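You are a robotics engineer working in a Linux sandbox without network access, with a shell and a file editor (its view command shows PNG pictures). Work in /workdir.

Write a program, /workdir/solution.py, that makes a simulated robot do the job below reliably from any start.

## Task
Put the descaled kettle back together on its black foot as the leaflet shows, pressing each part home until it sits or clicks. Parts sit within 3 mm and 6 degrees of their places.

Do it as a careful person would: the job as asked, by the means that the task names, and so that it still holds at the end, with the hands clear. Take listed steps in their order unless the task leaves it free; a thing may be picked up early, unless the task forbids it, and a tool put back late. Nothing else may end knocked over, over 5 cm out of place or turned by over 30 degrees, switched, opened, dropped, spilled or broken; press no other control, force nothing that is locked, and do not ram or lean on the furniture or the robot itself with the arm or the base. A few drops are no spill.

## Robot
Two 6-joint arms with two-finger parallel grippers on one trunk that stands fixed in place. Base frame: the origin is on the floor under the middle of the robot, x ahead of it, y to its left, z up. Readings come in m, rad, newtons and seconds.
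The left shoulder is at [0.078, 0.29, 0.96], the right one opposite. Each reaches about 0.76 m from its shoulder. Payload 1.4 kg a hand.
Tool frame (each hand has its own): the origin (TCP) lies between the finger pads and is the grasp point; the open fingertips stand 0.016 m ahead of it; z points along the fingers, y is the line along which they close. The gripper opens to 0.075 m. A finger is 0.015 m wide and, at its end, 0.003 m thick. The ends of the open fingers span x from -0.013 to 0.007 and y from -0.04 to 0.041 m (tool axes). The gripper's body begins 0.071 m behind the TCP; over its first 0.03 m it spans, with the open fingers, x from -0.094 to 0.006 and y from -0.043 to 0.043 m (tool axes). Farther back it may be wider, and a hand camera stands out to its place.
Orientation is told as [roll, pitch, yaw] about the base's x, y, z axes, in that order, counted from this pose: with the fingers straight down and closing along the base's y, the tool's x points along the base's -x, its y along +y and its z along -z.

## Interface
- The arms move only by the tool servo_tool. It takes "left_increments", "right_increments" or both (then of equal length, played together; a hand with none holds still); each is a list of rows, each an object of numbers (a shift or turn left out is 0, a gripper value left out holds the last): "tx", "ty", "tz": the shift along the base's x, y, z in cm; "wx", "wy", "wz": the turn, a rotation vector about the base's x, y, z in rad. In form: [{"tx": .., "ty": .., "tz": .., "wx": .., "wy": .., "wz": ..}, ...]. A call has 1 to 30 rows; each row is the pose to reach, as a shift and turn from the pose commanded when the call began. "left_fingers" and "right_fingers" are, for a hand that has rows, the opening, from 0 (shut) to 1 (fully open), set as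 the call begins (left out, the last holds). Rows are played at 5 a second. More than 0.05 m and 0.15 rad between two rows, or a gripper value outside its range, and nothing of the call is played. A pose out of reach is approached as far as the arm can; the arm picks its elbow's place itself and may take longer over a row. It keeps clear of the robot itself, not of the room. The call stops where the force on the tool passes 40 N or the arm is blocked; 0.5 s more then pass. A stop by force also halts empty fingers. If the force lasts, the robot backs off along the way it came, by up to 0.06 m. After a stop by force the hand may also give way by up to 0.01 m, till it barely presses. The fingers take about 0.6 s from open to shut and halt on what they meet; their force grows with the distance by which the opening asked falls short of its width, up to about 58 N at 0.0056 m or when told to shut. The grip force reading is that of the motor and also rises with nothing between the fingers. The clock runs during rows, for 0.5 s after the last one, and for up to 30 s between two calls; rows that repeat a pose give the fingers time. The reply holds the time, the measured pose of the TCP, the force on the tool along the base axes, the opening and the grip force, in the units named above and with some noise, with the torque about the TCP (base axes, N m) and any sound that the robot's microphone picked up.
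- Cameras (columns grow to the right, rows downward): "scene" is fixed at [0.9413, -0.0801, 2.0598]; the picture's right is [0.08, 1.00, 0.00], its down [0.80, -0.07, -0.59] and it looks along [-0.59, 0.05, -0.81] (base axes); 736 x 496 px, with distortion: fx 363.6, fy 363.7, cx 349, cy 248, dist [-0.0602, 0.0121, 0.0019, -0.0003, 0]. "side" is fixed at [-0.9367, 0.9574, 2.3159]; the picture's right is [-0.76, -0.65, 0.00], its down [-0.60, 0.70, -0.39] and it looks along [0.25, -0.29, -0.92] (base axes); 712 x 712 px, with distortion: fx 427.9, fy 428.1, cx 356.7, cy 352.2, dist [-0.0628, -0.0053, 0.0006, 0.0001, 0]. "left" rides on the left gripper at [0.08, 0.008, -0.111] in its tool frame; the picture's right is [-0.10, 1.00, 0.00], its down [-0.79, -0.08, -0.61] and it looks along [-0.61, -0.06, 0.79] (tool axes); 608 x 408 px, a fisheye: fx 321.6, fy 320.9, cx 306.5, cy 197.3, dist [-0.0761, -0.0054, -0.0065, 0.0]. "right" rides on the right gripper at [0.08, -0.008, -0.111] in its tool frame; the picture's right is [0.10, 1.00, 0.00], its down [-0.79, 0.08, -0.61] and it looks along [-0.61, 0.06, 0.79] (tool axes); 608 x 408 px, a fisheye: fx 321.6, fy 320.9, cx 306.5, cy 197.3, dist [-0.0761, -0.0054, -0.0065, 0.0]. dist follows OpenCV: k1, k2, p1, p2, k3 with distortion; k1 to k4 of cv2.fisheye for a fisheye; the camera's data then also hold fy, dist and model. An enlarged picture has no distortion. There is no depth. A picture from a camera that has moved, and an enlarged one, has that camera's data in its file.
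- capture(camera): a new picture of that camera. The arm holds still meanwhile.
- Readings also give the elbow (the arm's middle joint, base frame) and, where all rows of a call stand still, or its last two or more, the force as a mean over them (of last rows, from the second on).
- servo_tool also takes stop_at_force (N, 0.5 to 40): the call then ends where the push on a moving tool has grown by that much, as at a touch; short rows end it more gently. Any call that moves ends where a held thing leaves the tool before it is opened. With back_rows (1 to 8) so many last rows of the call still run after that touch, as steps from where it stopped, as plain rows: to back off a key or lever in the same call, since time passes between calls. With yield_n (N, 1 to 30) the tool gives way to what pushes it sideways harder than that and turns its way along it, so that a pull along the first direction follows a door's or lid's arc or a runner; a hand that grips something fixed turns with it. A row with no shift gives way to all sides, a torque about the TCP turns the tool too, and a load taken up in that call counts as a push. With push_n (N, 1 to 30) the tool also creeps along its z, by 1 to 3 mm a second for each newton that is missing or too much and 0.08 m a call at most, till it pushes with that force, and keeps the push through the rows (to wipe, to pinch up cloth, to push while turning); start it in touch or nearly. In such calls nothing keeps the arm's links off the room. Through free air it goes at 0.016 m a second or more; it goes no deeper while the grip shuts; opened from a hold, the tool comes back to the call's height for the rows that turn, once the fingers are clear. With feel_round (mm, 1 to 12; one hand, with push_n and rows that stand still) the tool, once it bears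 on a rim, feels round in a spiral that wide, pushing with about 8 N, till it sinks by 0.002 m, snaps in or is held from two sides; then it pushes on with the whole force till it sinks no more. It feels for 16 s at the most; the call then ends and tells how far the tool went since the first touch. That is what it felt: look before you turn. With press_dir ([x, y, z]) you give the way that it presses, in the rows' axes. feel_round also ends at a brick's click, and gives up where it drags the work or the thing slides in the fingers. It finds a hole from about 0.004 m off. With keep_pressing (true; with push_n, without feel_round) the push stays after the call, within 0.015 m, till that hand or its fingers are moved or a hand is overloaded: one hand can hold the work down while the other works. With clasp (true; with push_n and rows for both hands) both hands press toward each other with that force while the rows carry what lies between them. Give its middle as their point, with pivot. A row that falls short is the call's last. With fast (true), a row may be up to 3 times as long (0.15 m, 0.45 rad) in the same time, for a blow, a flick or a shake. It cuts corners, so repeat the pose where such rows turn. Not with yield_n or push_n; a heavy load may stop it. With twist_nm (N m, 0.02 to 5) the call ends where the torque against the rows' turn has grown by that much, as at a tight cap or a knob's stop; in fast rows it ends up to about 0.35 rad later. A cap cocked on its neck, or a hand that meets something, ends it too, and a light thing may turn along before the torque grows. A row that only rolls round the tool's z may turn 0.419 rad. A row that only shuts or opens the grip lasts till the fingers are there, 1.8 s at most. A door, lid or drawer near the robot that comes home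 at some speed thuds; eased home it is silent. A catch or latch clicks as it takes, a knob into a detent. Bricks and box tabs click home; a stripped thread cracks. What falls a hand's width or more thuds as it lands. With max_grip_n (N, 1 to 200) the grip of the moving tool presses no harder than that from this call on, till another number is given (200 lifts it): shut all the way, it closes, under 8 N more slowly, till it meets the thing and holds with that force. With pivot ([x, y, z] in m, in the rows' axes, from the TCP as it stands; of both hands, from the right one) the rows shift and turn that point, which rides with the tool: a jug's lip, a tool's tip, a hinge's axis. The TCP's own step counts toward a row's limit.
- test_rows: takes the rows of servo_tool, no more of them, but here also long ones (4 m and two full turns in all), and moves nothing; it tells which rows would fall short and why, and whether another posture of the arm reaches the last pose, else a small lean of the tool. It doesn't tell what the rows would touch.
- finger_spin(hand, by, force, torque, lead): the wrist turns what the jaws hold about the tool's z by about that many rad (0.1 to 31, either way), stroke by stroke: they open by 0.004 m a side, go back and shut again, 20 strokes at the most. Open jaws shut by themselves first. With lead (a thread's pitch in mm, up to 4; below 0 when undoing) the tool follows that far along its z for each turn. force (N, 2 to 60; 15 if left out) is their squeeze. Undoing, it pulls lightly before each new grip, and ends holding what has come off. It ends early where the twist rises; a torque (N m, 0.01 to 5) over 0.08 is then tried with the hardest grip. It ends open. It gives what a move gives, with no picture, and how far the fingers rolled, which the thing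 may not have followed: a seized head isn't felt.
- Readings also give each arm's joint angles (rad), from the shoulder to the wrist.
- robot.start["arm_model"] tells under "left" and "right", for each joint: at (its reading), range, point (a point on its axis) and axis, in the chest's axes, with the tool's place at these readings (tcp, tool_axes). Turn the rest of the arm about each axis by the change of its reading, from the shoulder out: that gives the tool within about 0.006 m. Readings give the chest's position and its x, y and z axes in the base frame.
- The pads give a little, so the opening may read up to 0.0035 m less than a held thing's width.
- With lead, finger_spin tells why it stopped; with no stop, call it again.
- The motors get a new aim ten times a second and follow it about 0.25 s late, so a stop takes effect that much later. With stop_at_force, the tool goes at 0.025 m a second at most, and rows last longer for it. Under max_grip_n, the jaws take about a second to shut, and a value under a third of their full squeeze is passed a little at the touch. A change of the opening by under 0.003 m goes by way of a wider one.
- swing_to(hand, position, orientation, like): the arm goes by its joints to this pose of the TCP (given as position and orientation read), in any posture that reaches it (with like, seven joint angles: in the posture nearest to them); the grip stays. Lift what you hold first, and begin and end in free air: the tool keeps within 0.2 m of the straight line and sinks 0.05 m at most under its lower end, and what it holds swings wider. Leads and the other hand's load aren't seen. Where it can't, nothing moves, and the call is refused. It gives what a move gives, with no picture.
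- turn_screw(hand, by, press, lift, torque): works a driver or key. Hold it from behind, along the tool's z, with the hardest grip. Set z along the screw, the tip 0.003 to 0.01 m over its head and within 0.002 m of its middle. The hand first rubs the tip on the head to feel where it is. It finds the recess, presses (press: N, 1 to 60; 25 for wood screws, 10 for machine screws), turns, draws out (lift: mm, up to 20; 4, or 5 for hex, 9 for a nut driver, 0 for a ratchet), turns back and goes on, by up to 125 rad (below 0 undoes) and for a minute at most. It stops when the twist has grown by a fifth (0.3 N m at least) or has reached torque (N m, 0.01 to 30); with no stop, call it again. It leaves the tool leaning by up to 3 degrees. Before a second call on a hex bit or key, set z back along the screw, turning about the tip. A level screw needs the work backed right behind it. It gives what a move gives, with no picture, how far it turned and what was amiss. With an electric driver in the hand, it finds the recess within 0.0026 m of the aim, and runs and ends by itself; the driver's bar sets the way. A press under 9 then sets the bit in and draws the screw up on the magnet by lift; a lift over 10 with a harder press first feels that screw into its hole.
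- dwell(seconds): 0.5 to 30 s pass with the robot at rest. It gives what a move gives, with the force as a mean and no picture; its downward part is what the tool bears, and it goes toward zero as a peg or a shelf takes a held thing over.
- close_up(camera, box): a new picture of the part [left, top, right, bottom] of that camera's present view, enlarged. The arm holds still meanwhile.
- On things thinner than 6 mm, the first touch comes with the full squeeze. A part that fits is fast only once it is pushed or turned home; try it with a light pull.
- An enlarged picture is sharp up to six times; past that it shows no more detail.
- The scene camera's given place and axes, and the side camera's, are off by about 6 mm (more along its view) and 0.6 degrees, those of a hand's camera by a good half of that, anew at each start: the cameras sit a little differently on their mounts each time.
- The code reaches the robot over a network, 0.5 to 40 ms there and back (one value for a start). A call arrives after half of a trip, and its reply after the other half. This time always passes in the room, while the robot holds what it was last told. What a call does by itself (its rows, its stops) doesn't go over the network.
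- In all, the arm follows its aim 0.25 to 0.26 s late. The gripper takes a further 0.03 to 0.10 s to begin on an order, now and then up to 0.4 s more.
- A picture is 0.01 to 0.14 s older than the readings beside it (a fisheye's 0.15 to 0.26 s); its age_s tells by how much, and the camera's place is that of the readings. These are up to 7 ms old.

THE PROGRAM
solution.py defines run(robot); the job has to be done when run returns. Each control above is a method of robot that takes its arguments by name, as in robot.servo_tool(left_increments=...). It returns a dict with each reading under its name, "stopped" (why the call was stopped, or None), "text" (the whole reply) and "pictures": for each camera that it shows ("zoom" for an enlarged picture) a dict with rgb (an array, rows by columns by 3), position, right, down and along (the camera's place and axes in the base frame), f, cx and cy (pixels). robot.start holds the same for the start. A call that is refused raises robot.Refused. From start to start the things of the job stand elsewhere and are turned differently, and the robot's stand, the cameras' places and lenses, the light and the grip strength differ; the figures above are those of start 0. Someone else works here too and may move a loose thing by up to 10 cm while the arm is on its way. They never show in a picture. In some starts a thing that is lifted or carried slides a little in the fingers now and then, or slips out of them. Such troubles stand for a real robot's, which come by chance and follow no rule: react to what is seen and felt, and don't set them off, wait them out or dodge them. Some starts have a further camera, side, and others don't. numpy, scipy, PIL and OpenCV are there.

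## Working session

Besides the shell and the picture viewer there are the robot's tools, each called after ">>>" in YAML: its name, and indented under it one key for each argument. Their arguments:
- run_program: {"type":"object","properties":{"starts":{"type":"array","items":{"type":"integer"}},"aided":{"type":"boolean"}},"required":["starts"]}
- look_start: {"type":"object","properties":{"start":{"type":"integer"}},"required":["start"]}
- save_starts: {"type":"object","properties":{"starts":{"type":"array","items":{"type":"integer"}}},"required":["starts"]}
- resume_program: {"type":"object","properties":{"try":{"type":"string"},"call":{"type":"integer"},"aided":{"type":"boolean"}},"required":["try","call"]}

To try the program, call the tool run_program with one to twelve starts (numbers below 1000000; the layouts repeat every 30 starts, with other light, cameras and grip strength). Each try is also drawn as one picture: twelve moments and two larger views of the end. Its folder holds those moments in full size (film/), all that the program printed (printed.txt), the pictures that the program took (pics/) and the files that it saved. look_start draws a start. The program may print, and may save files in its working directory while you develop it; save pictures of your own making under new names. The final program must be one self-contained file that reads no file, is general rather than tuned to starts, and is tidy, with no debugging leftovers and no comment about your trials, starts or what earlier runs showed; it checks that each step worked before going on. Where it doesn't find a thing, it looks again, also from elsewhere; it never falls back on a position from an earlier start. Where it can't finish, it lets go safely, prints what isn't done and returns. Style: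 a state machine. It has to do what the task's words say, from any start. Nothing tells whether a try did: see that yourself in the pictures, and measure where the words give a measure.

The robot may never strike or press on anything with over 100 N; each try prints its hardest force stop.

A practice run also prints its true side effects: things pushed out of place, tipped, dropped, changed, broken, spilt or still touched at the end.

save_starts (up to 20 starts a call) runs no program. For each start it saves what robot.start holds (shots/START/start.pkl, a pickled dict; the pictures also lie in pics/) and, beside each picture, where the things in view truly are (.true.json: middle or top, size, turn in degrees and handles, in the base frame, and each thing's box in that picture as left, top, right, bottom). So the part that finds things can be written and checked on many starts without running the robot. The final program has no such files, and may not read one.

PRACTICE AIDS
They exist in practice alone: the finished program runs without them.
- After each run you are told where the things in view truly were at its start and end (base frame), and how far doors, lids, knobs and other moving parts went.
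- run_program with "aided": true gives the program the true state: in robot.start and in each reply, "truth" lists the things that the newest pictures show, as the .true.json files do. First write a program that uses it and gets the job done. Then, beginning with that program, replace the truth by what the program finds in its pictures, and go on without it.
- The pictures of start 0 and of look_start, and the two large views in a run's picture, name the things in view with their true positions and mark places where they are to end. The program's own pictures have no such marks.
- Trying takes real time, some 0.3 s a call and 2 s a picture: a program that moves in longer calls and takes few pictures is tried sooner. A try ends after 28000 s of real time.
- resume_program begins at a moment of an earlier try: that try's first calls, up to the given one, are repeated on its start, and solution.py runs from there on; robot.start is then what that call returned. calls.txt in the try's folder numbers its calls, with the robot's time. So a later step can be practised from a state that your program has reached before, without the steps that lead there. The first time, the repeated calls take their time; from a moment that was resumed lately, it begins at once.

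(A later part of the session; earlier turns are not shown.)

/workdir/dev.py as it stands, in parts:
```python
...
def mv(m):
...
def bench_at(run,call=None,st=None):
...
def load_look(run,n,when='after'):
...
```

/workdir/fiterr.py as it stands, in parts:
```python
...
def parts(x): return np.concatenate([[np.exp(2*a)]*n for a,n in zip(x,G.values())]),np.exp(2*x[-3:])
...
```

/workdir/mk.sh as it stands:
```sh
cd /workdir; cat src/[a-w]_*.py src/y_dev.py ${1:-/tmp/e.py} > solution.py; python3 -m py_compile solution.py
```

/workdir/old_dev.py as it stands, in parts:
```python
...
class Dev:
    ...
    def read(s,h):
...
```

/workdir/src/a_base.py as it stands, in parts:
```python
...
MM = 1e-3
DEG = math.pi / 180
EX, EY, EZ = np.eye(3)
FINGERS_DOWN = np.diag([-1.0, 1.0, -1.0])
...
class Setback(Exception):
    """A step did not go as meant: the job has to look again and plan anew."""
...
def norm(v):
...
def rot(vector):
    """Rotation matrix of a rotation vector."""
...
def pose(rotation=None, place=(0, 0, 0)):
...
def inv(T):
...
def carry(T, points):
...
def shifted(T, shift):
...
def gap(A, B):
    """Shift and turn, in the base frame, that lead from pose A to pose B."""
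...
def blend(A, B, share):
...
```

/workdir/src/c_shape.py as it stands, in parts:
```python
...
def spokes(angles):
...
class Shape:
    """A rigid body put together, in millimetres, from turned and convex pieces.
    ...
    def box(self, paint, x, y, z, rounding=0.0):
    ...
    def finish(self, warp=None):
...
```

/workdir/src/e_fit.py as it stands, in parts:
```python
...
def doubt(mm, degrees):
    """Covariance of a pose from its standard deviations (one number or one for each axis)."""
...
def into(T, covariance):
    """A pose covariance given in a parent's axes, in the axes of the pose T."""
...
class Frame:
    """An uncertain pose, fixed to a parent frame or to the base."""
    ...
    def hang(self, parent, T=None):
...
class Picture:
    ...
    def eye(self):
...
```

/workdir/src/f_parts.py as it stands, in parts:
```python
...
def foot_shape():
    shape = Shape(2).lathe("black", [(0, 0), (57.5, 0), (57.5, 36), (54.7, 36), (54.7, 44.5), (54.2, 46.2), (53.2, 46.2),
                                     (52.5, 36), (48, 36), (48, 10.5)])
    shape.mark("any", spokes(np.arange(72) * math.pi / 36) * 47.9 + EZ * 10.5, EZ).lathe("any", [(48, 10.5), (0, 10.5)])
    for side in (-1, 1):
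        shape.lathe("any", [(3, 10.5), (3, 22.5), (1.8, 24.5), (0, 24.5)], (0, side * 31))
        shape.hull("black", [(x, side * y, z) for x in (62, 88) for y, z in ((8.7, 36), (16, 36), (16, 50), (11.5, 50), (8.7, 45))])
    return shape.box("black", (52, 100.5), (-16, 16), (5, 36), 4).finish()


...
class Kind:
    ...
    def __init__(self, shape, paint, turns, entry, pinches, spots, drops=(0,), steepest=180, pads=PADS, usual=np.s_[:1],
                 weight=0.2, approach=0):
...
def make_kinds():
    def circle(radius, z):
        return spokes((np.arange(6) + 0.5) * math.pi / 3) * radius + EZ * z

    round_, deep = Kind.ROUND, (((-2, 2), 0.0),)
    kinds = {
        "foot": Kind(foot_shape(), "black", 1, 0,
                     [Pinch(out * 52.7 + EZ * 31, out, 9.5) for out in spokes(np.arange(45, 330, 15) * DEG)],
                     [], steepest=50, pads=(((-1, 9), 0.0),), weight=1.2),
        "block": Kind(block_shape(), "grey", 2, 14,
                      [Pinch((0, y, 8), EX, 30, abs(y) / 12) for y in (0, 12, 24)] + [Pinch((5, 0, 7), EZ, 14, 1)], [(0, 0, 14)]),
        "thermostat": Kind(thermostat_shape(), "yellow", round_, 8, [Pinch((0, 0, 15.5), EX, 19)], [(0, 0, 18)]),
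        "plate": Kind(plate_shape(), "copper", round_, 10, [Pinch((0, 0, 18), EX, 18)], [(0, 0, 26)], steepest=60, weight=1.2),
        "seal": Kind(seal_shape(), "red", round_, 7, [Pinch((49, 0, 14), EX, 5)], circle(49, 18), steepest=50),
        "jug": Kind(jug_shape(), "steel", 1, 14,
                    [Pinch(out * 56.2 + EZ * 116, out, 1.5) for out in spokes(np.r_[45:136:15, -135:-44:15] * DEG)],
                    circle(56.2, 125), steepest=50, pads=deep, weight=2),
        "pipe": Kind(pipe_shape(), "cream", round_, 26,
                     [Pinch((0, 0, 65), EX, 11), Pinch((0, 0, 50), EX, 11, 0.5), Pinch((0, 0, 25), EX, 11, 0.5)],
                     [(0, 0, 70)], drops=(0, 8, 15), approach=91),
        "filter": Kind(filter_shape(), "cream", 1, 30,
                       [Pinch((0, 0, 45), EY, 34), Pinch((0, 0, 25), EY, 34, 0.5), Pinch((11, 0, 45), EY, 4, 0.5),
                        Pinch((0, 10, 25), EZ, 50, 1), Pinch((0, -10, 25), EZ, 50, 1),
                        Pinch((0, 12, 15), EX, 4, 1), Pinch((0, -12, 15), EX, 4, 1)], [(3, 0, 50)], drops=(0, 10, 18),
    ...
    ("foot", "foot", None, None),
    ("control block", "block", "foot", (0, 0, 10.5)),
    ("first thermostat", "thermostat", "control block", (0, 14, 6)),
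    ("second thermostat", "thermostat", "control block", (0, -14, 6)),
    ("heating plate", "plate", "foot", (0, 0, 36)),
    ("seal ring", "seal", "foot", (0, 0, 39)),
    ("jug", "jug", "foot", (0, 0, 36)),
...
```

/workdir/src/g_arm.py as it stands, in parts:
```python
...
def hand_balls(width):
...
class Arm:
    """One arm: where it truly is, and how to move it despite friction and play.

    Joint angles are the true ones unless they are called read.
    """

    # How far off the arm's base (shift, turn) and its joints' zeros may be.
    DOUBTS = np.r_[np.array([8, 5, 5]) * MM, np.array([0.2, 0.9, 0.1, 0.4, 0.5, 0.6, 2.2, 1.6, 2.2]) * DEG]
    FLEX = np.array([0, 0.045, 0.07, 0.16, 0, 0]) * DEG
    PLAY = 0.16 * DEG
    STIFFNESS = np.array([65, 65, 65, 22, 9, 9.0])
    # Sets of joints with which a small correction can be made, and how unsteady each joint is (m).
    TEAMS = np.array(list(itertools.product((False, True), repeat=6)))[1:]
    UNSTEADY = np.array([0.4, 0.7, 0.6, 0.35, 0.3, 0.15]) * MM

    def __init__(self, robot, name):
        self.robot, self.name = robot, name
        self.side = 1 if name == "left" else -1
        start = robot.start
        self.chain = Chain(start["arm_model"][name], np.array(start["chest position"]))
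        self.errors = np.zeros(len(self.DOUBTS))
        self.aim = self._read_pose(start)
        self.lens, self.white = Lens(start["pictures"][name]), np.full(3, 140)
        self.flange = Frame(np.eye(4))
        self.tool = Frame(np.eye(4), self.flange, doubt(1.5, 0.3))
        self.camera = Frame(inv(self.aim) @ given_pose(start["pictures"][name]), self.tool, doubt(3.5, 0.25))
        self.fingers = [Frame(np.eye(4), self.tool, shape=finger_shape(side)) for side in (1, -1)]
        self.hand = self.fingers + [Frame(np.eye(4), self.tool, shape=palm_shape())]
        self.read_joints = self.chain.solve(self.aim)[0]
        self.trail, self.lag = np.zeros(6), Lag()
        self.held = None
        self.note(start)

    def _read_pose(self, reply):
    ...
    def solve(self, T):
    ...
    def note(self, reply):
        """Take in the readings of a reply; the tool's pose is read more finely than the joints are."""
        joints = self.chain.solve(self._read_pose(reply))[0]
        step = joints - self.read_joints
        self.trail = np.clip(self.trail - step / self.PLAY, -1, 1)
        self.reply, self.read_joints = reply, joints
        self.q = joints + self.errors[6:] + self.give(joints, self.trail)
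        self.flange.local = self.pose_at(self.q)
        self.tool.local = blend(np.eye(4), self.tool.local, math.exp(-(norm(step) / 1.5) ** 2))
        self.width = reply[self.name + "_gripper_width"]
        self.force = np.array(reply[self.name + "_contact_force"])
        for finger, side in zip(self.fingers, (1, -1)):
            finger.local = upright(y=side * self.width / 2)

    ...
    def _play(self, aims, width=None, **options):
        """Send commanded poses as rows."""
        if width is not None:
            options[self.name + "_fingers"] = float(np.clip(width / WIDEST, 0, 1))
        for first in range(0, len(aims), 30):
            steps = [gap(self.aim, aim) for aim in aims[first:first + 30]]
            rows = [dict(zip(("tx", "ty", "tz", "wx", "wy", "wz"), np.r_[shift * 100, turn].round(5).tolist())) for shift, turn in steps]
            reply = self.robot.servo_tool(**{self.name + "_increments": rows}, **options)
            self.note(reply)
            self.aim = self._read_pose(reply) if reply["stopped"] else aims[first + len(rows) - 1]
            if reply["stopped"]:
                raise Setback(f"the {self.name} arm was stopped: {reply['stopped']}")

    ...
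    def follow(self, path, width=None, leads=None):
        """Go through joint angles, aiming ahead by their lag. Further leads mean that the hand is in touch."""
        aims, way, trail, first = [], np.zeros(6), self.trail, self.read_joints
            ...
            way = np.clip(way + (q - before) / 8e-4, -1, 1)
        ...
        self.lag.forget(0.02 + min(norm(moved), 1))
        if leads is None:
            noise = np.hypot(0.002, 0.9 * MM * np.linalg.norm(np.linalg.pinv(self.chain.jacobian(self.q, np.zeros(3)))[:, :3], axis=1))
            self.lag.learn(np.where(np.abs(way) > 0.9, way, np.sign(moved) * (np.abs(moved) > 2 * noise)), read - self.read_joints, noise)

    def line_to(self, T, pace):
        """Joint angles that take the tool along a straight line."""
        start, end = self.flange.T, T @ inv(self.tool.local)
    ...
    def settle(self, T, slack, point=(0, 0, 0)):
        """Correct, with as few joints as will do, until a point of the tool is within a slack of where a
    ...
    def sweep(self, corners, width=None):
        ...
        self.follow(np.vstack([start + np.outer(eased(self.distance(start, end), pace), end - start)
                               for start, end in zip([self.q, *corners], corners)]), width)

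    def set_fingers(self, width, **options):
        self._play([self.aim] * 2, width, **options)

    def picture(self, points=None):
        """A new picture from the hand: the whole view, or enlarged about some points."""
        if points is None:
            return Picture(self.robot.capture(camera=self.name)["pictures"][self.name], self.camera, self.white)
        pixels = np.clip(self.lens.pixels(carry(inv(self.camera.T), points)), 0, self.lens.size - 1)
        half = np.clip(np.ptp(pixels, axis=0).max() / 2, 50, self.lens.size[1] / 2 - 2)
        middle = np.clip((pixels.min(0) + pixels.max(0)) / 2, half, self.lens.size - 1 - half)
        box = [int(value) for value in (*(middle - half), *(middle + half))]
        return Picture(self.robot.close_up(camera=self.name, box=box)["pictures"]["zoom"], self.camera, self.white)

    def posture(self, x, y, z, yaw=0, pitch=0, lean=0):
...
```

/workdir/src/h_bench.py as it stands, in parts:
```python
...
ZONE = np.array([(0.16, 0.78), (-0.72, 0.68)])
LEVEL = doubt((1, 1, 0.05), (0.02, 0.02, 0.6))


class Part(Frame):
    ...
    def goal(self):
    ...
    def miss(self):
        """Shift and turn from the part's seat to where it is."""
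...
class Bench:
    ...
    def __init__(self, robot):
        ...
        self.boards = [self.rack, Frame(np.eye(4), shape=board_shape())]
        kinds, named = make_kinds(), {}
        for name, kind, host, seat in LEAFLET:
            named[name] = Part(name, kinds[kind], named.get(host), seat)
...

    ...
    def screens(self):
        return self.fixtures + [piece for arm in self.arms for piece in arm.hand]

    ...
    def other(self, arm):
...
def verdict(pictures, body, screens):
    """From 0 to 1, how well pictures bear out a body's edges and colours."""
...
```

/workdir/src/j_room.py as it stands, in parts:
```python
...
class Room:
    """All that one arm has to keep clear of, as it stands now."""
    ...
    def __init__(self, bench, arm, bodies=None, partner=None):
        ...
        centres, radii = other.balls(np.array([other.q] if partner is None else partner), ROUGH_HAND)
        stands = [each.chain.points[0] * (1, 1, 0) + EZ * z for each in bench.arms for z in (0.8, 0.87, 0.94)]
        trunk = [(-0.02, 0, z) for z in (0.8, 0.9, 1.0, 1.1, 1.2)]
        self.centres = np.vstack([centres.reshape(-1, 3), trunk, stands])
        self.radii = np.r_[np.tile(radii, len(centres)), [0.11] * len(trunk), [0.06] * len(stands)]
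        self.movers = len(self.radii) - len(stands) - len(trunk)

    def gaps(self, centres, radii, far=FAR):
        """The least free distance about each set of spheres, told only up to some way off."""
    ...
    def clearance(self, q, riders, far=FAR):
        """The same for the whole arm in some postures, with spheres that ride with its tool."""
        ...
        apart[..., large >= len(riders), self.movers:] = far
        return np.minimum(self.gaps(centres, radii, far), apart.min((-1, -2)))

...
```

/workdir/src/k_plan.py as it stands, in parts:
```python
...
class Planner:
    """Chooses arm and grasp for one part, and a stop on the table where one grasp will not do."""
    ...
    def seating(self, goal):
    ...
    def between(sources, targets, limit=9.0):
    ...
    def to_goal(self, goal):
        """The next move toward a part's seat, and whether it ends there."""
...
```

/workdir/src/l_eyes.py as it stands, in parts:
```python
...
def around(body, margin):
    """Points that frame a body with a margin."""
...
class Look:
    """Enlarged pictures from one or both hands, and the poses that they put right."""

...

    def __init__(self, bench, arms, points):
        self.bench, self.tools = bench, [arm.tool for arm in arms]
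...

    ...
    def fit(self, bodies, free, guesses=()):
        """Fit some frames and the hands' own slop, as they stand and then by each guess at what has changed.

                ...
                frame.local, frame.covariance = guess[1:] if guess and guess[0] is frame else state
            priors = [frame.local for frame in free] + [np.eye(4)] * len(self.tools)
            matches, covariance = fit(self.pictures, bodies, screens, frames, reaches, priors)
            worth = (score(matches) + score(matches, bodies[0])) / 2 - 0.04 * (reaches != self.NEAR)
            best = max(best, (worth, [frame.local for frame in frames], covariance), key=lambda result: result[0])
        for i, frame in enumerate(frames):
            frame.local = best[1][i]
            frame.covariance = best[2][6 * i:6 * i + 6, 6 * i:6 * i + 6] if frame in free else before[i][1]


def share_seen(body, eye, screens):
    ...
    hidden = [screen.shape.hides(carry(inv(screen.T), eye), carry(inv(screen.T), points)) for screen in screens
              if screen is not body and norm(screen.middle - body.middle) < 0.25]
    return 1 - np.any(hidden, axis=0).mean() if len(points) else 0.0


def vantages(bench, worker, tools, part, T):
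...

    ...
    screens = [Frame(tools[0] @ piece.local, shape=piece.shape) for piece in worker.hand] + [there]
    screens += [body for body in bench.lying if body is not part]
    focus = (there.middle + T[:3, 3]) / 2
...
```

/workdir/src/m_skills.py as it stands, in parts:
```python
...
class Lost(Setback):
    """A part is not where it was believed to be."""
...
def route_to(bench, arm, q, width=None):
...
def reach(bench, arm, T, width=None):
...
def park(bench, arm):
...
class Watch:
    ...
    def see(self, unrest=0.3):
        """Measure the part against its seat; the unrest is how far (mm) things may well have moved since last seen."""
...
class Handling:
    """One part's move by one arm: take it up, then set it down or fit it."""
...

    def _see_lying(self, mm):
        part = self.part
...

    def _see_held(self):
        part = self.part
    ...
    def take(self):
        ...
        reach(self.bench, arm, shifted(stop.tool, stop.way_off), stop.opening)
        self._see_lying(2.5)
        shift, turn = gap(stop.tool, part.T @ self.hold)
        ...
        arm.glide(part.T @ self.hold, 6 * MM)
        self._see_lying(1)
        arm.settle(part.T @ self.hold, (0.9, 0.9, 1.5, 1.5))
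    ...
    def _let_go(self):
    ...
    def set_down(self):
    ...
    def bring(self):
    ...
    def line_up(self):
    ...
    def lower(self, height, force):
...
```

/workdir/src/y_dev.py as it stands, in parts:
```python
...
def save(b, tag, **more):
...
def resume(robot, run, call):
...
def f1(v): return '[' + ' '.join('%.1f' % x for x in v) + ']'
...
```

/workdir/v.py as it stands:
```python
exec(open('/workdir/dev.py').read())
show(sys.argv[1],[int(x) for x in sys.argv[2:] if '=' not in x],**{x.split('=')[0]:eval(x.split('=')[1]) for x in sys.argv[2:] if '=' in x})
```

View /tmp/a.png

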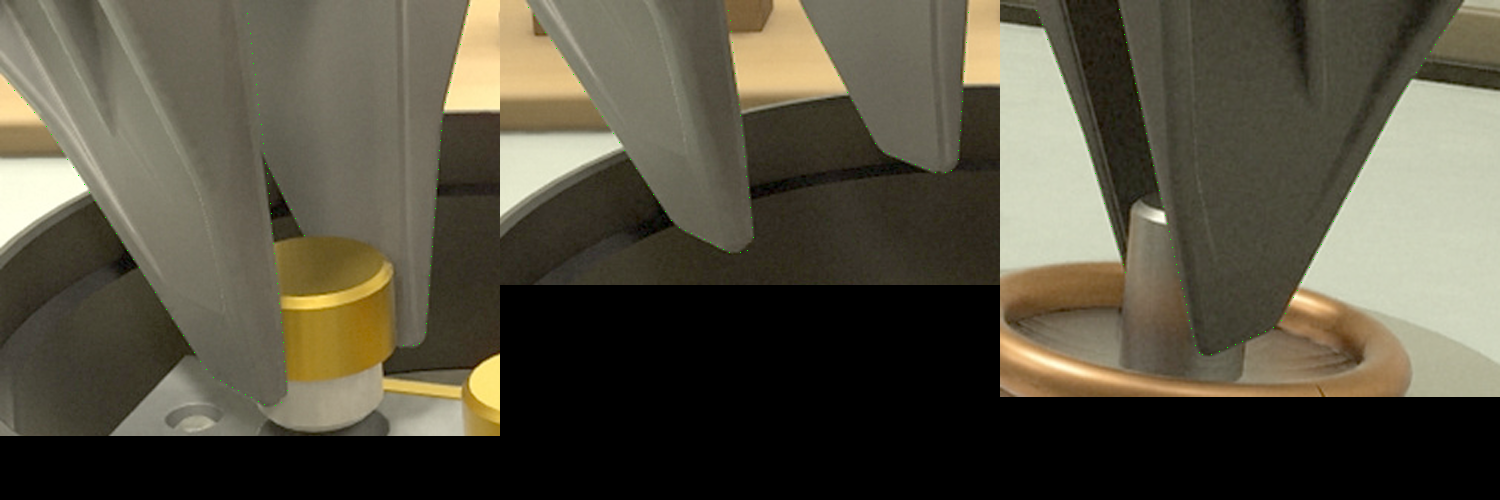

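```bash
cd /workdir && python3 - <<'E'
s=open('src/g_arm.py').read()
s=s.replace("self.tool = Frame(np.eye(4), self.flange, doubt(1.5, 0.3))","self.tool = Frame(np.eye(4), self.flange, self.SLOP)")
s=s.replace("    PLAY = 0.16 * DEG\n","    PLAY = 0.16 * DEG\n    SLOP = doubt(2, 0.35)\n")
s=s.replace('''        self.tool.local = blend(np.eye(4), self.tool.local, math.exp(-(norm(step) / 1.5) ** 2))
''','''        kept = math.exp(-norm(step) / 2)
        self.tool.local = blend(np.eye(4), self.tool.local, kept)
        self.tool.covariance = 0.92 * kept ** 2 * (self.tool.covariance - self.SLOP) + self.SLOP
''')
s=s.replace('''self.read_joints, noise)
''','''self.read_joints, noise)
        else:
            self.tool.covariance = self.SLOP
''')
open('src/g_arm.py','w').write(s)

s=open('src/l_eyes.py').read()
s=s.replace('''            priors = [frame.local for frame in free] + [np.eye(4)] * len(self.tools)
            matches, covariance = fit(self.pictures, bodies, screens, frames, reaches, priors)
''','''            matches, covariance = fit(self.pictures, bodies, screens, frames, reaches)
''')
s=s.replace('''            frame.local = best[1][i]
            frame.covariance = best[2][6 * i:6 * i + 6, 6 * i:6 * i + 6] if frame in free else before[i][1]
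''','''            frame.local, frame.covariance = best[1][i], best[2][6 * i:6 * i + 6, 6 * i:6 * i + 6]
''')
s=s.replace("screens += [body for body in bench.lying if body is not part]","screens += [body for body in bench.lying if body is not part] + [bench.stand]")
s=s.replace("norm(screen.middle - body.middle) < 0.25]","norm(screen.middle - body.middle) < 0.2 + screen.shape.radius]")
s=s.replace("def __init__(self, bench, arms, points):","def __init__(self, bench, arms, points=None):").replace('"""Enlarged pictures from one or both hands,','"""Pictures from one or both hands, enlarged about some points,')
open('src/l_eyes.py','w').write(s)

s=open('src/h_bench.py').read()
s=s.replace("        kinds, named = make_kinds(), {}\n","        self.stand = Frame(np.eye(4), shape=Shape(40).box(\"any\", (-90, STAND[0]), (-460, 460), (780, STAND[1])).finish())\n        kinds, named = make_kinds(), {}\n")
s=s.replace("LEVEL = doubt((1, 1, 0.05), (0.02, 0.02, 0.6))\n","# Front and top (mm) of the slab that carries the arms.\nSTAND = (170, 860)\n")
s=s.replace("return self.fixtures + [piece for arm in self.arms for piece in arm.hand]","return self.fixtures + [piece for arm in self.arms for piece in arm.hand] + [self.stand]")
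open('src/h_bench.py','w').write(s)

s=open('src/j_room.py').read()
s=s.replace('''for z in (0.8, 0.87, 0.94)]
        trunk = [(-0.02, 0, z) for z in (0.8, 0.9, 1.0, 1.1, 1.2)]''','''for z in (0.88, 0.94)]
        trunk = [(-0.03, 0, z) for z in np.arange(0.9, 1.4, 0.07)]''').replace("[0.11] * len(trunk)","[0.07] * len(trunk)")
s=s.replace('''        return np.minimum(self.gaps(centres, radii, far), apart.min((-1, -2)))''','''        slab = np.linalg.norm(np.maximum(centres[..., ::2] - np.multiply(STAND, MM), 0), axis=-1) - radii - 0.01
        return np.min([self.gaps(centres, radii, far), apart.min((-1, -2)), slab.min(-1)], axis=0)''')
open('src/j_room.py','w').write(s)

s=open('src/f_parts.py').read()
s=s.replace("(((-2, 2), 0.0),)\n","(((-6, 2), 0.0),)\n").replace("out * 56.2 + EZ * 116, out, 1.5)","out * 56.2 + EZ * 116, out, 4)")
s=s.replace('"foot", (0, 0, 10.5))','"foot", (0, 0, 11))').replace('"plate", "foot", (0, 0, 36))','"plate", "foot", (0, 0, 36.5))').replace('"foot", (0, 0, 39))','"foot", (0, 0, 39.5))')
s=s.replace("(48, 10.5)","(48, 11)").replace("EZ * 10.5","EZ * 11").replace("(0, 10.5)","(0, 11)").replace("(3, 10.5)","(3, 11)")
open('src/f_parts.py','w').write(s)

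s=open('src/m_skills.py').read()
a=s.index("    def _see_lying");b=s.index("    def _see_held")
s=s[:a]+'''    def _see_around(self):
        """A wide look, which places the hand among the boards and the other parts."""
        bench, part = self.bench, self.part
        look = Look(bench, [self.arm])
        others = [body for body in bench.lying if body is not part and norm(body.middle - part.middle) < 0.2]
        part.covariance = into(part.T, doubt((2, 2, 0.7), (2, 2, 3)))
        look.fit([part] + others + bench.boards, [part], [(part, part.local, into(part.T, doubt((8, 8, 1), (3, 3, 15))))])
        if look.verdict(part) < Look.SEEN:
            raise Lost(part)

    def _see_lying(self):
        part = self.part
        look = Look(self.bench, [self.arm], around(part, 0.012))
        part.covariance = part.covariance + into(part.T, doubt((0.7, 0.7, 0.1), 1.5))
        look.fit([part], [part])
        if look.verdict(part) < Look.SEEN:
            raise Lost(part)

'''+s[b:]
s=s.replace("self._see_lying(2.5)","self._see_around()").replace("self._see_lying(1)","self._see_lying()")
s+='''

FINGERTIP = np.array([0, 0, 16.5]) * MM


def poke(bench, spot):
    """The arm and the tool pose that best put shut fingertips on a spot."""
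    leans = [np.zeros(3)] + [way * lean * DEG for lean in (12, 25) for way in spokes(np.arange(8) * math.pi / 4)]
    turns = [rot(lean) @ rot(EZ * yaw) @ FINGERS_DOWN for lean in leans for yaw in np.arange(0, 360, 15) * DEG]
    tools = np.array([pose(R, spot - R @ FINGERTIP) for R in turns])
    choices = []
    for arm in bench.arms:
        joints, margins = arm.solve(shifted(tools, EZ * 6 * MM))
        room = Room(bench, arm, partner=[bench.other(arm).parked])
        costs = 0.4 * np.linalg.norm(joints - arm.q, axis=1) + 12 * (1 + tools[:, 2, 2]) + 2 * np.exp(-margins / 0.15)
        choices += [(cost, room, q, T) for cost, q, T, margin in zip(costs, joints, tools, margins) if margin > 0.07]
    for _, room, q, T in sorted(choices, key=lambda choice: choice[0]):
        if room.clearance(q, hand_balls(0.0)) > 3 * MM:
            return room.arm, T
    raise Setback("no fingertip can reach the place to press")


def press(bench, part, spot, force):
    """Push down on a spot of a part with shut fingers."""
    arm, T = poke(bench, carry(part.T, spot))
    above = shifted(T, EZ * 9 * MM)
    if arm.width > 2 * MM:
        arm.set_fingers(0.0)
    if route_to(bench, arm, arm.solve(above)[0]) is None:
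        park(bench, bench.other(arm))
    reach(bench, arm, above)
    arm.settle(shifted(T, EZ * 5 * MM), (1, 2, 3, 3), FINGERTIP)
    arm.bear(shifted(T, -EZ * np.clip(part.miss()[0][2], 0, 0.02)), force, FINGERTIP)
    arm.follow(arm.line_to(shifted(T, EZ * 0.012), 6 * MM), leads=0.0)
    return arm
'''
open('src/m_skills.py','w').write(s)
s=open('src/y_dev.py').read()
s+='''
_bear = Arm.bear
def bear(a, T, f, *x, **k):
    _bear(a, T, f, *x, **k); print('  bear %.0f: Fz %.1f short %s' % (f, a.force[2], f1(gap(T, a.tool.T)[0] / MM)))
Arm.bear = bear
'''
open('src/y_dev.py','w').write(s)
E
cat > /tmp/e.py <<'E'

def fitit(b,p,steps=((0,0),),forces=(3,8,15)):
    m,final=Planner(b,p).to_goal(p.goal)
    while not final:
        h=Handling(b,p,m);h.take();h.set_down();m,final=Planner(b,p).to_goal(p.goal)
    h=Handling(b,p,m);h.take();h.bring();h.line_up();drop=m.target.part[2,3]-p.goal[2,3]
    for z,f in steps: h.lower(z*MM+drop,f)
    p.hang(p.host);h._let_go();h.watch.see(1);p.seated=True
    for f in forces:
        for spot in p.kind.spots[::3]: a=press(b,p,spot,f)
        a.set_fingers(.04);h.watch.see(1)
    park(b,b.other(h.arm));save(b,p.name)
def run(robot):
    b,_=resume(robot,'016_start0',334);P={p.name:p for p in b.parts}
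    fitit(b,P['jug'],forces=(4,15))
    fitit(b,P['steam pipe'])
    fitit(b,P['water gauge'],forces=(3,8))
E
sh mk.sh
```

```text
(no output)
```

>>> resume_program:
  try: "016_start0"
  call: 334

```text
start 0: the program ran to its end; ended at 885 s after 178 calls; force stops 0; side effects: none; picture: runs/017_start0/film.png
truly, at the start (base frame, m): kettle foot middle [0.555, -0.026, 0.765], turned 176.0 degrees; control block middle [0.483, -0.515, 0.747], turned -151.0 degrees; heating plate middle [0.398, -0.021, 0.753], turned -92.0 degrees; seal ring middle [0.426, 0.431, 0.756], turned -108.0 degrees; limescale filter middle [0.4, -0.543, 0.744], turned 139.0 degrees; steam pipe middle [0.538, -0.215, 0.783], turned -90.0 degrees; water gauge middle [0.518, -0.275, 0.796], turned -90.0 degrees; thermostat middle [0.342, -0.428, 0.749], turned 129.0 degrees; thermostat middle [0.532, -0.415, 0.757], turned 121.0 degrees; steel jug middle [0.467, 0.225, 0.81], turned 32.0 degrees; kettle handle middle [0.357, -0.234, 0.761], turned -138.0 degrees; switch block middle [0.472, -0.249, 0.758], turned -153.0 degrees; pilot lens middle [0.586, -0.173, 0.749], turned 149.0 degrees; rocker cap middle [0.568, -0.458, 0.748], turned -52.0 degrees; dished lid middle [0.613, -0.326, 0.763], turned -177.0 degrees; lid knob middle [0.524, -0.129, 0.75], turned -39.0 degrees
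truly, at the end (base frame, m): kettle foot middle [0.394, -0.005, 0.765], turned 76.0 degrees; heating plate middle [0.388, -0.026, 0.79], turned -124.0 degrees; seal ring middle [0.388, -0.025, 0.789], turned -153.0 degrees; limescale filter middle [0.4, -0.543, 0.744], turned 139.0 degrees; steam pipe middle [0.397, 0.011, 0.856], turned -16.0 degrees; water gauge middle [0.456, -0.043, 0.843], turned -119.0 degrees; steel jug middle [0.405, -0.006, 0.84], turned 76.0 degrees; kettle handle middle [0.357, -0.234, 0.761], turned -138.0 degrees; switch block middle [0.472, -0.249, 0.758], turned -153.0 degrees; pilot lens middle [0.586, -0.173, 0.749], turned 149.0 degrees; rocker cap middle [0.568, -0.458, 0.748], turned -52.0 degrees; dished lid middle [0.613, -0.326, 0.763], turned -177.0 degrees; lid knob middle [0.524, -0.129, 0.75], turned -39.0 degrees; teakettle parts board middle [0.513, -0.315, 0.762], turned -90.0 degrees; teakettle parts board middle [0.51, 0.282, 0.744], turned -93.0 degrees; teakettle leaflet middle [0.833, -0.246, 0.873], turned -91.0 degrees
] [0.3 0.0 0.0] slop [-0.0 -0.3 1.2] [0.4 0.1 0.1] F 2.2
  look 424 0.25 0.75 0.36 held d [0.0 -0.0 0.0] [0.0 -0.0 -0.0] MISS [-0.4 -0.2 1.7] [0.3 0.0 0.0] slop [-0.0 -0.3 1.2] [0.4 0.0 0.0] F 2.2
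  look 428 0.32 0.77 0.35 free d [0.3 -0.3 -1.5] [-0.2 0.2 -0.0] MISS [-0.0 0.0 0.2] [0.0 -0.2 -0.0] slop [0.5 0.3 2.5] [0.4 0.0 0.0] F -1.9
  bear 3: Fz 3.3 short [0.2 0.0 1.3]
  look 437 0.43 0.79 0.39 free d [3.1 1.0 1.8] [1.2 -2.2 -0.2] MISS [-0.2 3.2 2.0] [2.4 0.5 0.0] slop [4.9 1.0 4.5] [1.2 -0.5 1.2] F 1.8
  bear 8: Fz 8.7 short [-2.9 1.7 -1.4]
  look 445 0.49 0.79 0.39 free d [-0.4 -0.1 -1.4] [-0.5 0.2 0.0] MISS [-0.3 2.8 0.6] [2.2 0.1 0.0] slop [5.4 0.8 4.8] [1.8 -0.5 0.9] F 1.8
  bear 15: Fz 17.5 short [-1.2 1.0 -2.1]
  look 453 0.55 0.79 0.39 free d [-0.8 -0.6 -0.1] [-0.5 0.6 -0.1] MISS [0.1 2.0 0.5] [1.5 -0.3 -0.0] slop [5.5 0.8 5.0] [2.4 -0.0 1.0] F 1.8
== steam pipe  call 455  t 788 cpu 21
water gauge r0.9[10/7 10/4] pinch [ 0.  0. 88.] pad [-1.  0.  7.] drop 0 call 455
  look 457 0.92 0.00 0.69 0.91 0.70 0.69 0.95 0.78 0.96 free d [0.4 0.3 -0.1] [0.1 -0.1 0.0] MISS [61.6 -235.7 -47.2] [-0.4 -0.1 -0.0] slop [-0.6 1.1 -1.2] F -1.7
  look 461 0.63 free d [-0.2 0.4 -0.1] [0.2 0.0 0.0] slop [-0.8 0.2 -1.4] F 1.7
  grip 11.8 force 32
  look 467 0.69 held d [-0.7 -0.5 -1.6] [0.4 0.1 -0.1] slop [-0.7 0.1 -1.3] F -2.2
  look 472 0.84 0.71 0.32 held d [0.4 -0.0 -0.7] [-0.0 -0.2 0.0] MISS [7.7 5.8 38.9] [0.0 -0.2 -0.0] slop [0.1 0.9 -0.7] [1.0 0.7 -0.4] F -3.3
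  look 482 0.83 0.73 0.32 held d [0.1 0.0 -0.0] [-0.0 0.0 0.0] MISS [0.6 0.5 28.7] [0.5 -0.5 -0.0] slop [-0.2 1.3 -0.5] [0.6 0.8 -0.1] F -1.8
  look 486 0.81 0.72 0.34 held d [-0.0 -0.0 -0.0] [0.0 -0.1 -0.0] MISS [-0.1 -0.1 29.1] [0.5 -0.4 -0.0] slop [-0.1 1.3 -0.1] [0.5 0.8 -0.1] F -0.3
  bear 0: Fz 2.3 short [-1.2 -1.3 -0.7]
  look 489 0.61 0.74 0.34 held d [-0.1 -0.1 0.1] [0.0 -0.1 -0.0] MISS [-0.3 -0.5 -0.2] [0.2 -0.3 -0.0] slop [-0.5 2.0 -0.5] [0.4 0.8 0.0] F 2.3
  look 493 0.82 0.73 0.34 free d [0.1 0.0 0.0] [0.2 0.6 -0.0] MISS [-0.3 -0.4 -0.2] [-0.3 0.0 0.0] slop [-0.1 1.7 0.5] [0.4 0.8 0.1] F -2.0
  bear 3: Fz 4.2 short [-0.9 -0.0 -0.3]
  look 502 0.85 0.72 0.32 free d [-0.1 -0.1 0.1] [-0.0 0.0 0.0] MISS [-0.2 -0.5 -0.0] [-0.4 0.0 0.0] slop [-0.1 2.3 -0.3] [0.4 0.9 0.1] F -2.0
  bear 8: Fz 10.2 short [-2.8 -1.0 -0.1]
  look 510 0.86 0.71 0.33 free d [-0.1 -0.4 -0.1] [0.0 0.2 -0.0] MISS [0.1 -0.7 -0.2] [-0.6 0.1 0.0] slop [-0.1 2.4 -0.0] [0.3 0.9 0.2] F 0.4
== water gauge  call 512  t 885 cpu 30
```

```bash
cd /workdir && head -42 runs/017_start0/printed.txt | cut -c1-170; python3 v.py 017 424 453 510 cols=3 size=460
```

```text
jug l0.4[10/7 10/4] pinch [ 39.74  39.74 116.  ] pad [-6.  0.  2.] drop 0 call 334
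   [335] 
  look 336 0.64 0.71 0.93 free d [0.5 0.3 -0.2] [0.2 0.1 -0.4] MISS [54.5 247.3 -29.2] [0.2 -0.0 -44.3] slop [-1.6 0.0 -0.7] F 1.5
  look 339 0.69 free d [0.0 -0.1 0.1] [-0.1 -0.0 -0.2] slop [-1.3 0.1 -0.1] F 0.9
  grip 3.7 force 33
  look 343 0.67 held d [-2.8 -1.4 -0.9] [0.6 -0.4 -1.3] slop [-1.2 0.1 -0.1] F -5.7
  look 348 0.77 0.64 held d [0.1 0.1 0.1] [-0.1 0.0 -0.1] MISS [-1.6 0.7 25.9] [0.5 0.5 0.7] slop [-0.2 -0.3 -0.1] [2.5 -0.3 2.1] F -0.5
  look 353 0.78 0.64 held d [-0.0 0.0 0.0] [-0.0 -0.0 0.0] MISS [-0.2 -0.2 18.7] [-0.0 0.1 -0.1] slop [-0.1 -0.8 -0.6] [2.6 -0.1 2.3] F -0.6
  bear 0: Fz 1.6 short [-0.3 0.5 2.1]
  look 356 0.79 0.55 held d [0.0 0.0 -0.0] [-0.0 0.0 0.0] MISS [0.2 -0.0 2.8] [-0.0 -0.0 0.3] slop [-0.3 -1.4 -1.2] [2.7 0.2 2.3] F 1.6
  look 360 0.79 0.55 free d [-0.1 0.3 -0.7] [0.3 -0.7 -0.2] MISS [-0.1 -0.1 2.0] [0.7 0.1 0.1] slop [-0.3 -1.7 -0.8] [2.8 0.3 2.3] F -1.9
   [365] heard: snap
  bear 4: Fz 9.1 short [-0.1 0.2 1.3]
  bear 4: Fz 8.7 short [-1.7 -0.5 -0.9]
  look 376 0.77 0.45 free d [-0.0 -0.2 -2.5] [-0.1 0.3 -0.9] MISS [0.1 -0.2 -0.4] [0.4 0.1 -0.8] slop [1.0 -1.1 0.0] [0.4 -0.6 1.6] F 2.0
  bear 15: Fz 16.3 short [-4.7 -2.3 -3.6]
  bear 15: Fz 17.4 short [-3.2 -0.5 -2.9]
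  look 390 0.73 0.43 free d [0.1 -0.2 0.1] [-0.0 -0.0 0.0] MISS [0.3 -0.1 -0.4] [0.4 0.1 -0.8] slop [1.5 -1.1 0.4] [1.3 -1.5 0.2] F 2.0
== jug  call 392  t 661 cpu 8
steam pipe r0.9[34/7 35/4] pinch [ 0.  0. 65.] pad [-1.  0.  7.] drop 0 call 392
  look 394 0.87 0.87 0.00 0.61 0.71 0.63 0.91 0.67 0.63 free d [-0.6 -0.1 -0.1] [-0.1 -0.3 0.0] MISS [138.2 -227.4 -73.1] [-0.2 0.2 0.0] slop [0.1 0.8 0.5] F -0.5
  look 398 0.67 free d [0.4 -0.2 0.1] [-0.0 -1.0 -0.0] slop [0.2 1.1 0.5] F 1.1
  grip 9.6 force 35
  look 405 0.79 held d [-0.5 -0.0 -0.9] [0.0 0.3 -0.0] slop [0.2 1.0 0.5] F -3.4
  look 410 0.84 0.70 0.37 held d [-0.2 0.0 0.8] [0.1 0.3 -0.0] MISS [13.1 6.4 89.2] [-0.5 0.0 -0.0] slop [1.2 -0.0 -0.4] [1.2 -0.1 -0.4] F 1.1
  look 416 0.40 0.76 0.35 held d [0.2 0.0 -0.3] [-0.0 -0.1 0.0] MISS [1.4 1.0 28.2] [0.5 -0.2 -0.0] slop [0.7 -0.4 1.1] [0.6 0.2 -0.0] F -1.3
  look 416 0.39 0.76 0.35 held d [0.0 -0.0 -0.1] [-0.0 -0.0 0.0] MISS [1.4 0.9 28.3] [0.5 -0.2 -0.0] slop [0.7 -0.4 1.0] [0.6 0.1 -0.0] F -1.3
  look 421 0.37 0.76 0.35 held d [0.1 -0.1 -0.2] [0.1 0.2 -0.0] MISS [-0.1 -0.2 29.1] [0.2 0.3 0.0] slop [0.6 -0.0 1.1] [0.5 0.1 0.0] F -0.1
  bear 0: Fz 2.2 short [-0.8 -0.9 1.2]
  look 424 0.25 0.75 0.36 held d [0.0 -0.0 0.0] [0.0 -0.0 -0.0] MISS [-0.4 -0.2 1.7] [0.3 0.0 0.0] slop [-0.0 -0.3 1.2] [0.4 0.1 0.1] F 2.2
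  look 424 0.25 0.75 0.36 held d [0.0 -0.0 0.0] [0.0 -0.0 -0.0] MISS [-0.4 -0.2 1.7] [0.3 0.0 0.0] slop [-0.0 -0.3 1.2] [0.4 0.0 0.0] F 2.2
  look 428 0.32 0.77 0.35 free d [0.3 -0.3 -1.5] [-0.2 0.2 -0.0] MISS [-0.0 0.0 0.2] [0.0 -0.2 -0.0] slop [0.5 0.3 2.5] [0.4 0.0 0.0] F -1.9
  bear 3: Fz 3.3 short [0.2 0.0 1.3]
  look 437 0.43 0.79 0.39 free d [3.1 1.0 1.8] [1.2 -2.2 -0.2] MISS [-0.2 3.2 2.0] [2.4 0.5 0.0] slop [4.9 1.0 4.5] [1.2 -0.5 1.2] F 1.8
  bear 8: Fz 8.7 short [-2.9 1.7 -1.4]
  look 445 0.49 0.79 0.39 free d [-0.4 -0.1 -1.4] [-0.5 0.2 0.0] MISS [-0.3 2.8 0.6] [2.2 0.1 0.0] slop [5.4 0.8 4.8] [1.8 -0.5 0.9] F 1.8
  bear 15: Fz 17.5 short [-1.2 1.0 -2.1]
  look 453 0.55 0.79 0.39 free d [-0.8 -0.6 -0.1] [-0.5 0.6 -0.1] MISS [0.1 2.0 0.5] [1.5 -0.3 -0.0] slop [5.5 0.8 5.0] [2.4 -0.0 1.0] F 1.8
== steam pipe  call 455  t 788 cpu 21
water gauge r0.9[10/7 10/4] pinch [ 0.  0. 88.] pad [-1.  0.  7.] drop 0 call 455
  look 457 0.92 0.00 0.69 0.91 0.70 0.69 0.95 0.78 0.96 free d [0.4 0.3 -0.1] [0.1 -0.1 0.0] MISS [61.6 -235.7 -47.2] [-0.4 -0.1 -0.0] slop [-0.6 1.1 -1.2] F -1.7
  look 461 0.63 free d [-0.2 0.4 -0.1] [0.2 0.0 0.0] slop [-0.8 0.2 -1.4] F 1.7
```

View /tmp/a.png

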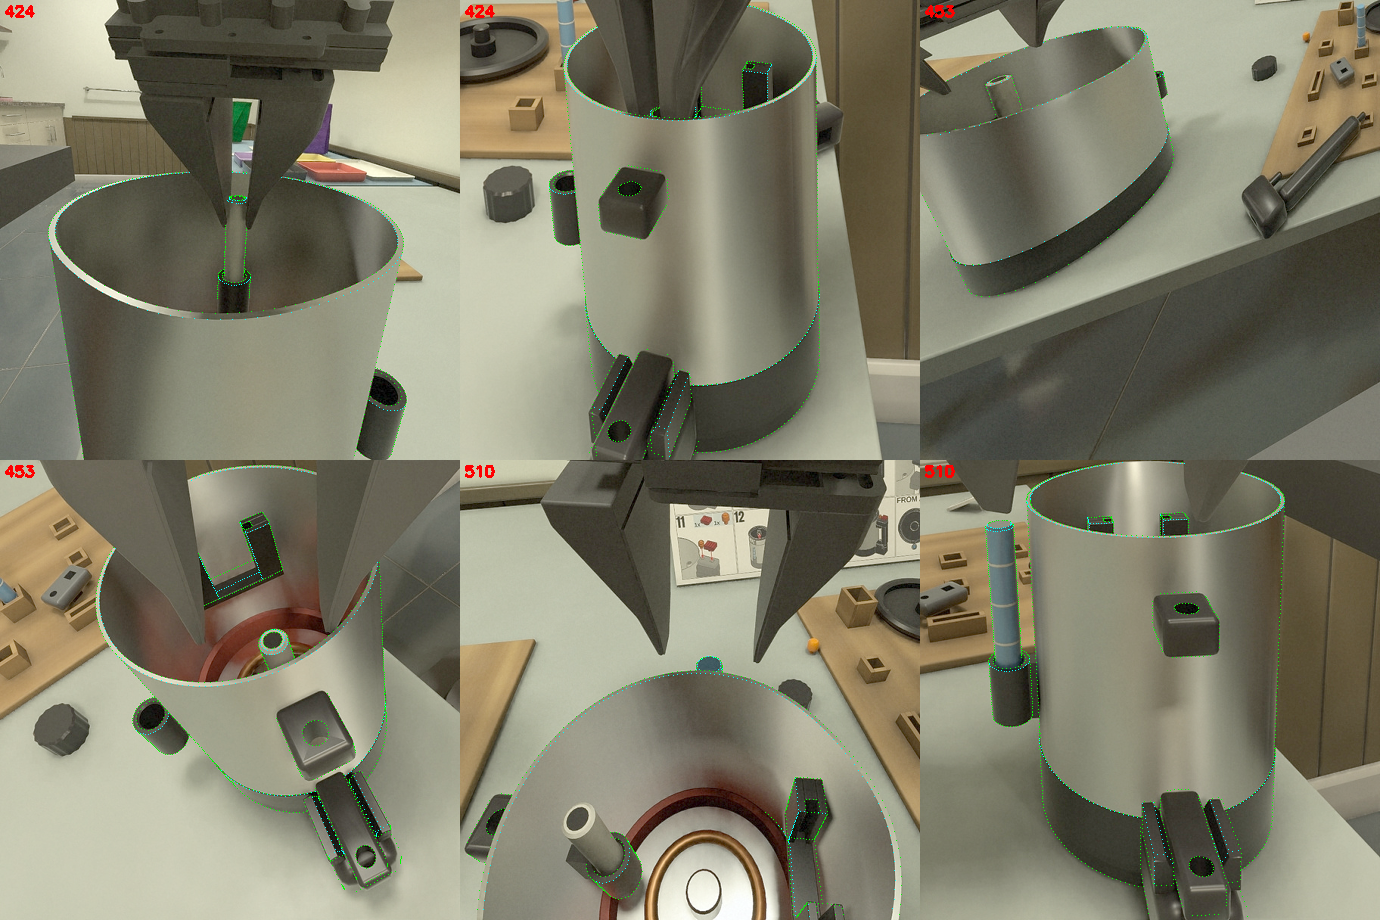

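```bash
cd /workdir && cat > /tmp/p.py <<'E'
exec(open('/workdir/dev.py').read())
for n in (394,398,405,410,416,461,467,472,482):
    b,pics,B=load_look('017',n,'before');a=b.arms[1]
    print(n,B[0].miss()[0]/MM,'q',a.q,'bias',a.lag.values[:,0]*1e3,'aim-read',gap(a._read_pose(a.reply),a.aim)[0]/MM)
b,pics,B=load_look('017',394);print([getattr(x,'name','') for x in B]);print(b.arms[1].reply['text'][-300:],list(b.arms[1].reply))
E
python3 /tmp/p.py
```

```text
394 [ 138.76 -227.33  -73.01] q [0.18 0.41 1.93 0.22 1.65 0.15] bias [-11.83  34.23  57.71 -91.19 -14.18 -14.26] aim-read [ -0.05  -2.2  -25.99]
398 [ 138.19 -227.39  -73.11] q [0.21 0.58 1.85 0.12 1.68 0.17] bias [ -8.6   38.08  50.07 -91.71  -5.66  -9.85] aim-read [ -0.31  -6.14 -26.87]
405 [ 140.61 -227.49  -37.91] q [0.21 0.51 1.8  0.22 1.69 0.17] bias [ -9.07  34.75  50.55 -88.59  -4.86  -9.85] aim-read [  1.43  -3.6  -12.61]
410 [11.97  8.02 89.66] q [ 0.67  0.42  1.4   0.81  1.2  -0.55] bias [ -6.9  -16.11 115.14 -92.41  -3.04  -4.47] aim-read [ -5.01  -3.26 -17.31]
416 [ 0.31  0.28 28.99] q [ 0.67  0.39  1.68  0.54  1.2  -0.54] bias [ -6.01   5.71  90.26 -94.26  -4.28  -5.18] aim-read [ -2.11  -1.97 -19.65]
461 [  61.57 -235.74  -47.17] q [ 0.07  0.79  1.3   0.91  1.54 -0.19] bias [ -8.54  10.1   78.16 -86.5   -0.33  -8.34] aim-read [ -5.51  -3.37 -31.16]
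467 [  62.66 -234.78  -12.35] q [ 0.07  0.76  1.2   1.02  1.53 -0.19] bias [ -8.54   6.66  79.54 -87.05  -3.14  -8.34] aim-read [ -0.04  -3.97 -12.44]
472 [ 7.9   2.78 38.33] q [0.57 0.9  0.75 1.37 1.68 0.8 ] bias [  -6.97  -56.83  192.01 -138.92   -5.01   -5.58] aim-read [ -3.65  -3.51 -27.82]
482 [ 0.31  0.34 28.65] q [0.57 0.81 0.95 1.25 1.68 0.8 ] bias [  -6.89  -33.83  152.17 -117.41   -2.93   -5.56] aim-read [ -2.88  -5.75 -28.91]
['steam pipe', 'water gauge', 'handle', 'switch block', 'pilot lens', 'lid', 'knob', '', '']
025
right_grasp_force: 0.1
right_joint angles: [0.185, 0.386, 0.0, 1.925, 0.169, 1.667, 0.134]
right_elbow: [0.1771, -0.2781, 1.2051]
right joints allow a turn about the tool's z of: [1.92, -2.269]
chest position: [-0.0, 0.0001, 0.9601]
chest axes: [[1.0, 0.0, 0.0], [0.0, 1.0, 0.0], [0.0, 0.0, 1.0]] ['stopped', 'text', 'time_s', 'left_position', 'left_orientation', 'left_contact_force', 'left_torque', 'left_gripper_width', 'left_grasp_force', 'left_joint angles', 'left_elbow', 'right_position', 'right_orientation', 'right_contact_force', 'right_torque', 'right_gripper_width', 'right_grasp_force', 'right_joint angles', 'right_elbow', "right joints allow a turn about the tool's z of", 'chest position', 'chest axes']
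```

```bash
cd /workdir && python3 - <<'E'
s=open('src/g_arm.py').read()
s=s.replace('''            self.aim = self._read_pose(reply) if reply["stopped"] else aims[first + len(rows) - 1]
''','''            self.aim = aims[first + len(rows) - 1]
            if reply["stopped"] or "out of reach" in reply["text"]:
                self.aim, self.adrift = self._read_pose(reply), True
''')
s=s.replace("        self.held = None\n","        self.held, self.adrift = None, False\n")
s=s.replace("        if leads is None:\n            noise","        if leads is None and not self.adrift:\n            noise")
s=s.replace('''corners)]), width)

    def set_fingers''','''corners)]), width)
        if self.adrift:
            self.anchor()

    def anchor(self):
        """Make sure of the commanded pose, from which rows count, after a row has fallen short."""
        reading = {key: self.reply[f"{self.name}_{key}"] for key in ("position", "orientation")}
        aim = self._read_pose(self.reply)
        try:
            self.note(self.robot.swing_to(hand=self.name, like=self.reply[self.name + "_joint angles"], **reading))
        except self.robot.Refused:
            return
        self.aim, self.adrift = aim, False

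    def set_fingers''')
open('src/g_arm.py','w').write(s)
E
cat > /tmp/p.py <<'E'
exec(open('/workdir/dev.py').read())
b=bench_at('017',512)
for p in b.parts:
    if p.seated: continue
    t=time.time();pl=Planner(b,p);S=pl.seating(p.goal);m=pl.between(pl.sources,S)
    print(p.name,mv(m),m and (m.grasp.point/MM,carry(inv(m.grasp.tool),m.grasp.point)/MM,(m.target.part[2,3]-p.goal[2,3])/MM),[(np.isfinite(s.costs.min(0)).sum(),len(s.stops),sum(v is not None for v in s.stops.values())) for s in pl.sources+S],'%.1f'%(time.time()-t))
    if not m or m.cost>4.5:
        m,f=pl.to_goal(p.goal);print('  via',mv(m),f,m.target.part[:3,3],m.target.part[2,:3],'%.1f'%(time.time()-t))
        p.local=m.target.tool@inv(inv(p.T)@m.source.tool);m,f=Planner(b,p).to_goal(p.goal);print('  then',mv(m),f,(m.grasp.point/MM,carry(inv(m.grasp.tool),m.grasp.point)/MM,(m.target.part[2,3]-p.goal[2,3])/MM))
    p.hang(p.host,p.goal);p.seated=True
E
python3 /tmp/p.py
```

```text
Traceback (most recent call last):
  File "/tmp/p.py", line 5, in <module>
    t=time.time();pl=Planner(b,p);S=pl.seating(p.goal);m=pl.between(pl.sources,S)
                                               ^^^^^^
  File "/workdir/src/h_bench.py", line 19, in goal
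    return self.host.T @ self.seat
           ^^^^^^^^^^^
AttributeError: 'NoneType' object has no attribute 'T'
```

```bash
cd /workdir && sed -i 's/if p.seated: continue/if p.seated or not p.host: continue/' /tmp/p.py && python3 /tmp/p.py
```

```text
limescale filter NONE None [(np.int64(0), 0, 0), (np.int64(55), 0, 0), (np.int64(237), 0, 0), (np.int64(223), 0, 0)] 0.1
  via r1.7[31/7 35/4] False [ 0.51 -0.41  0.75] [0. 0. 1.] 1.5
  then r1.6[20/7 20/2] True (array([ 0.,  0., 45.]), array([-1.,  0.,  7.]), np.float64(18.000000000000014))
handle r2.5[50/7 45/4] (array([ 0.,  0., 35.]), array([ 0.,  0., 11.]), np.float64(0.0)) [(np.int64(34), 0, 0), (np.int64(193), 55, 15), (np.int64(484), 0, 0), (np.int64(377), 2, 1)] 0.3
switch block r3.0[10/7 10/2] (array([ 0. ,  0. , 16.5]), array([ 0.,  0., 11.]), np.float64(0.0)) [(np.int64(4), 0, 0), (np.int64(94), 16, 7), (np.int64(109), 0, 0), (np.int64(88), 6, 2)] 0.2
rocker cap NONE None [(np.int64(0), 0, 0), (np.int64(9), 21, 0), (np.int64(104), 0, 0), (np.int64(94), 0, 0)] 0.1
  via r2.7[12/7 10/4] False [ 0.38 -0.48  0.74] [0. 0. 1.] 0.5
  then r2.4[27/7 27/4] True (array([ 0. ,  0. , 14.3]), array([ 0.,  0., 11.]), np.float64(0.0))
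pilot lens NONE None [(np.int64(0), 0, 0), (np.int64(7), 123, 8), (np.int64(80), 0, 0), (np.int64(60), 59, 0)] 0.3
  via r2.8[42/3 45/4] False [0.38 0.23 0.75] [0. 0. 1.] 2.0
  then l2.3[10/7 10/4] True (array([ 0. ,  0. , 14.3]), array([ 0.,  0., 11.]), np.float64(0.0))
lid r1.1[28/7 27/4] (array([ 0.,  0., 23.]), array([ 0.,  0., 11.]), np.float64(0.0)) [(np.int64(0), 0, 0), (np.int64(73), 32, 7), (np.int64(95), 0, 0), (np.int64(103), 68, 1)] 0.4
knob r0.9[21/7 20/4] (array([ 0.,  0., 11.]), array([-0.,  0., 11.]), np.float64(0.0)) [(np.int64(0), 6, 0), (np.int64(21), 34, 8), (np.int64(69), 0, 0), (np.int64(79), 1, 1)] 0.2
```

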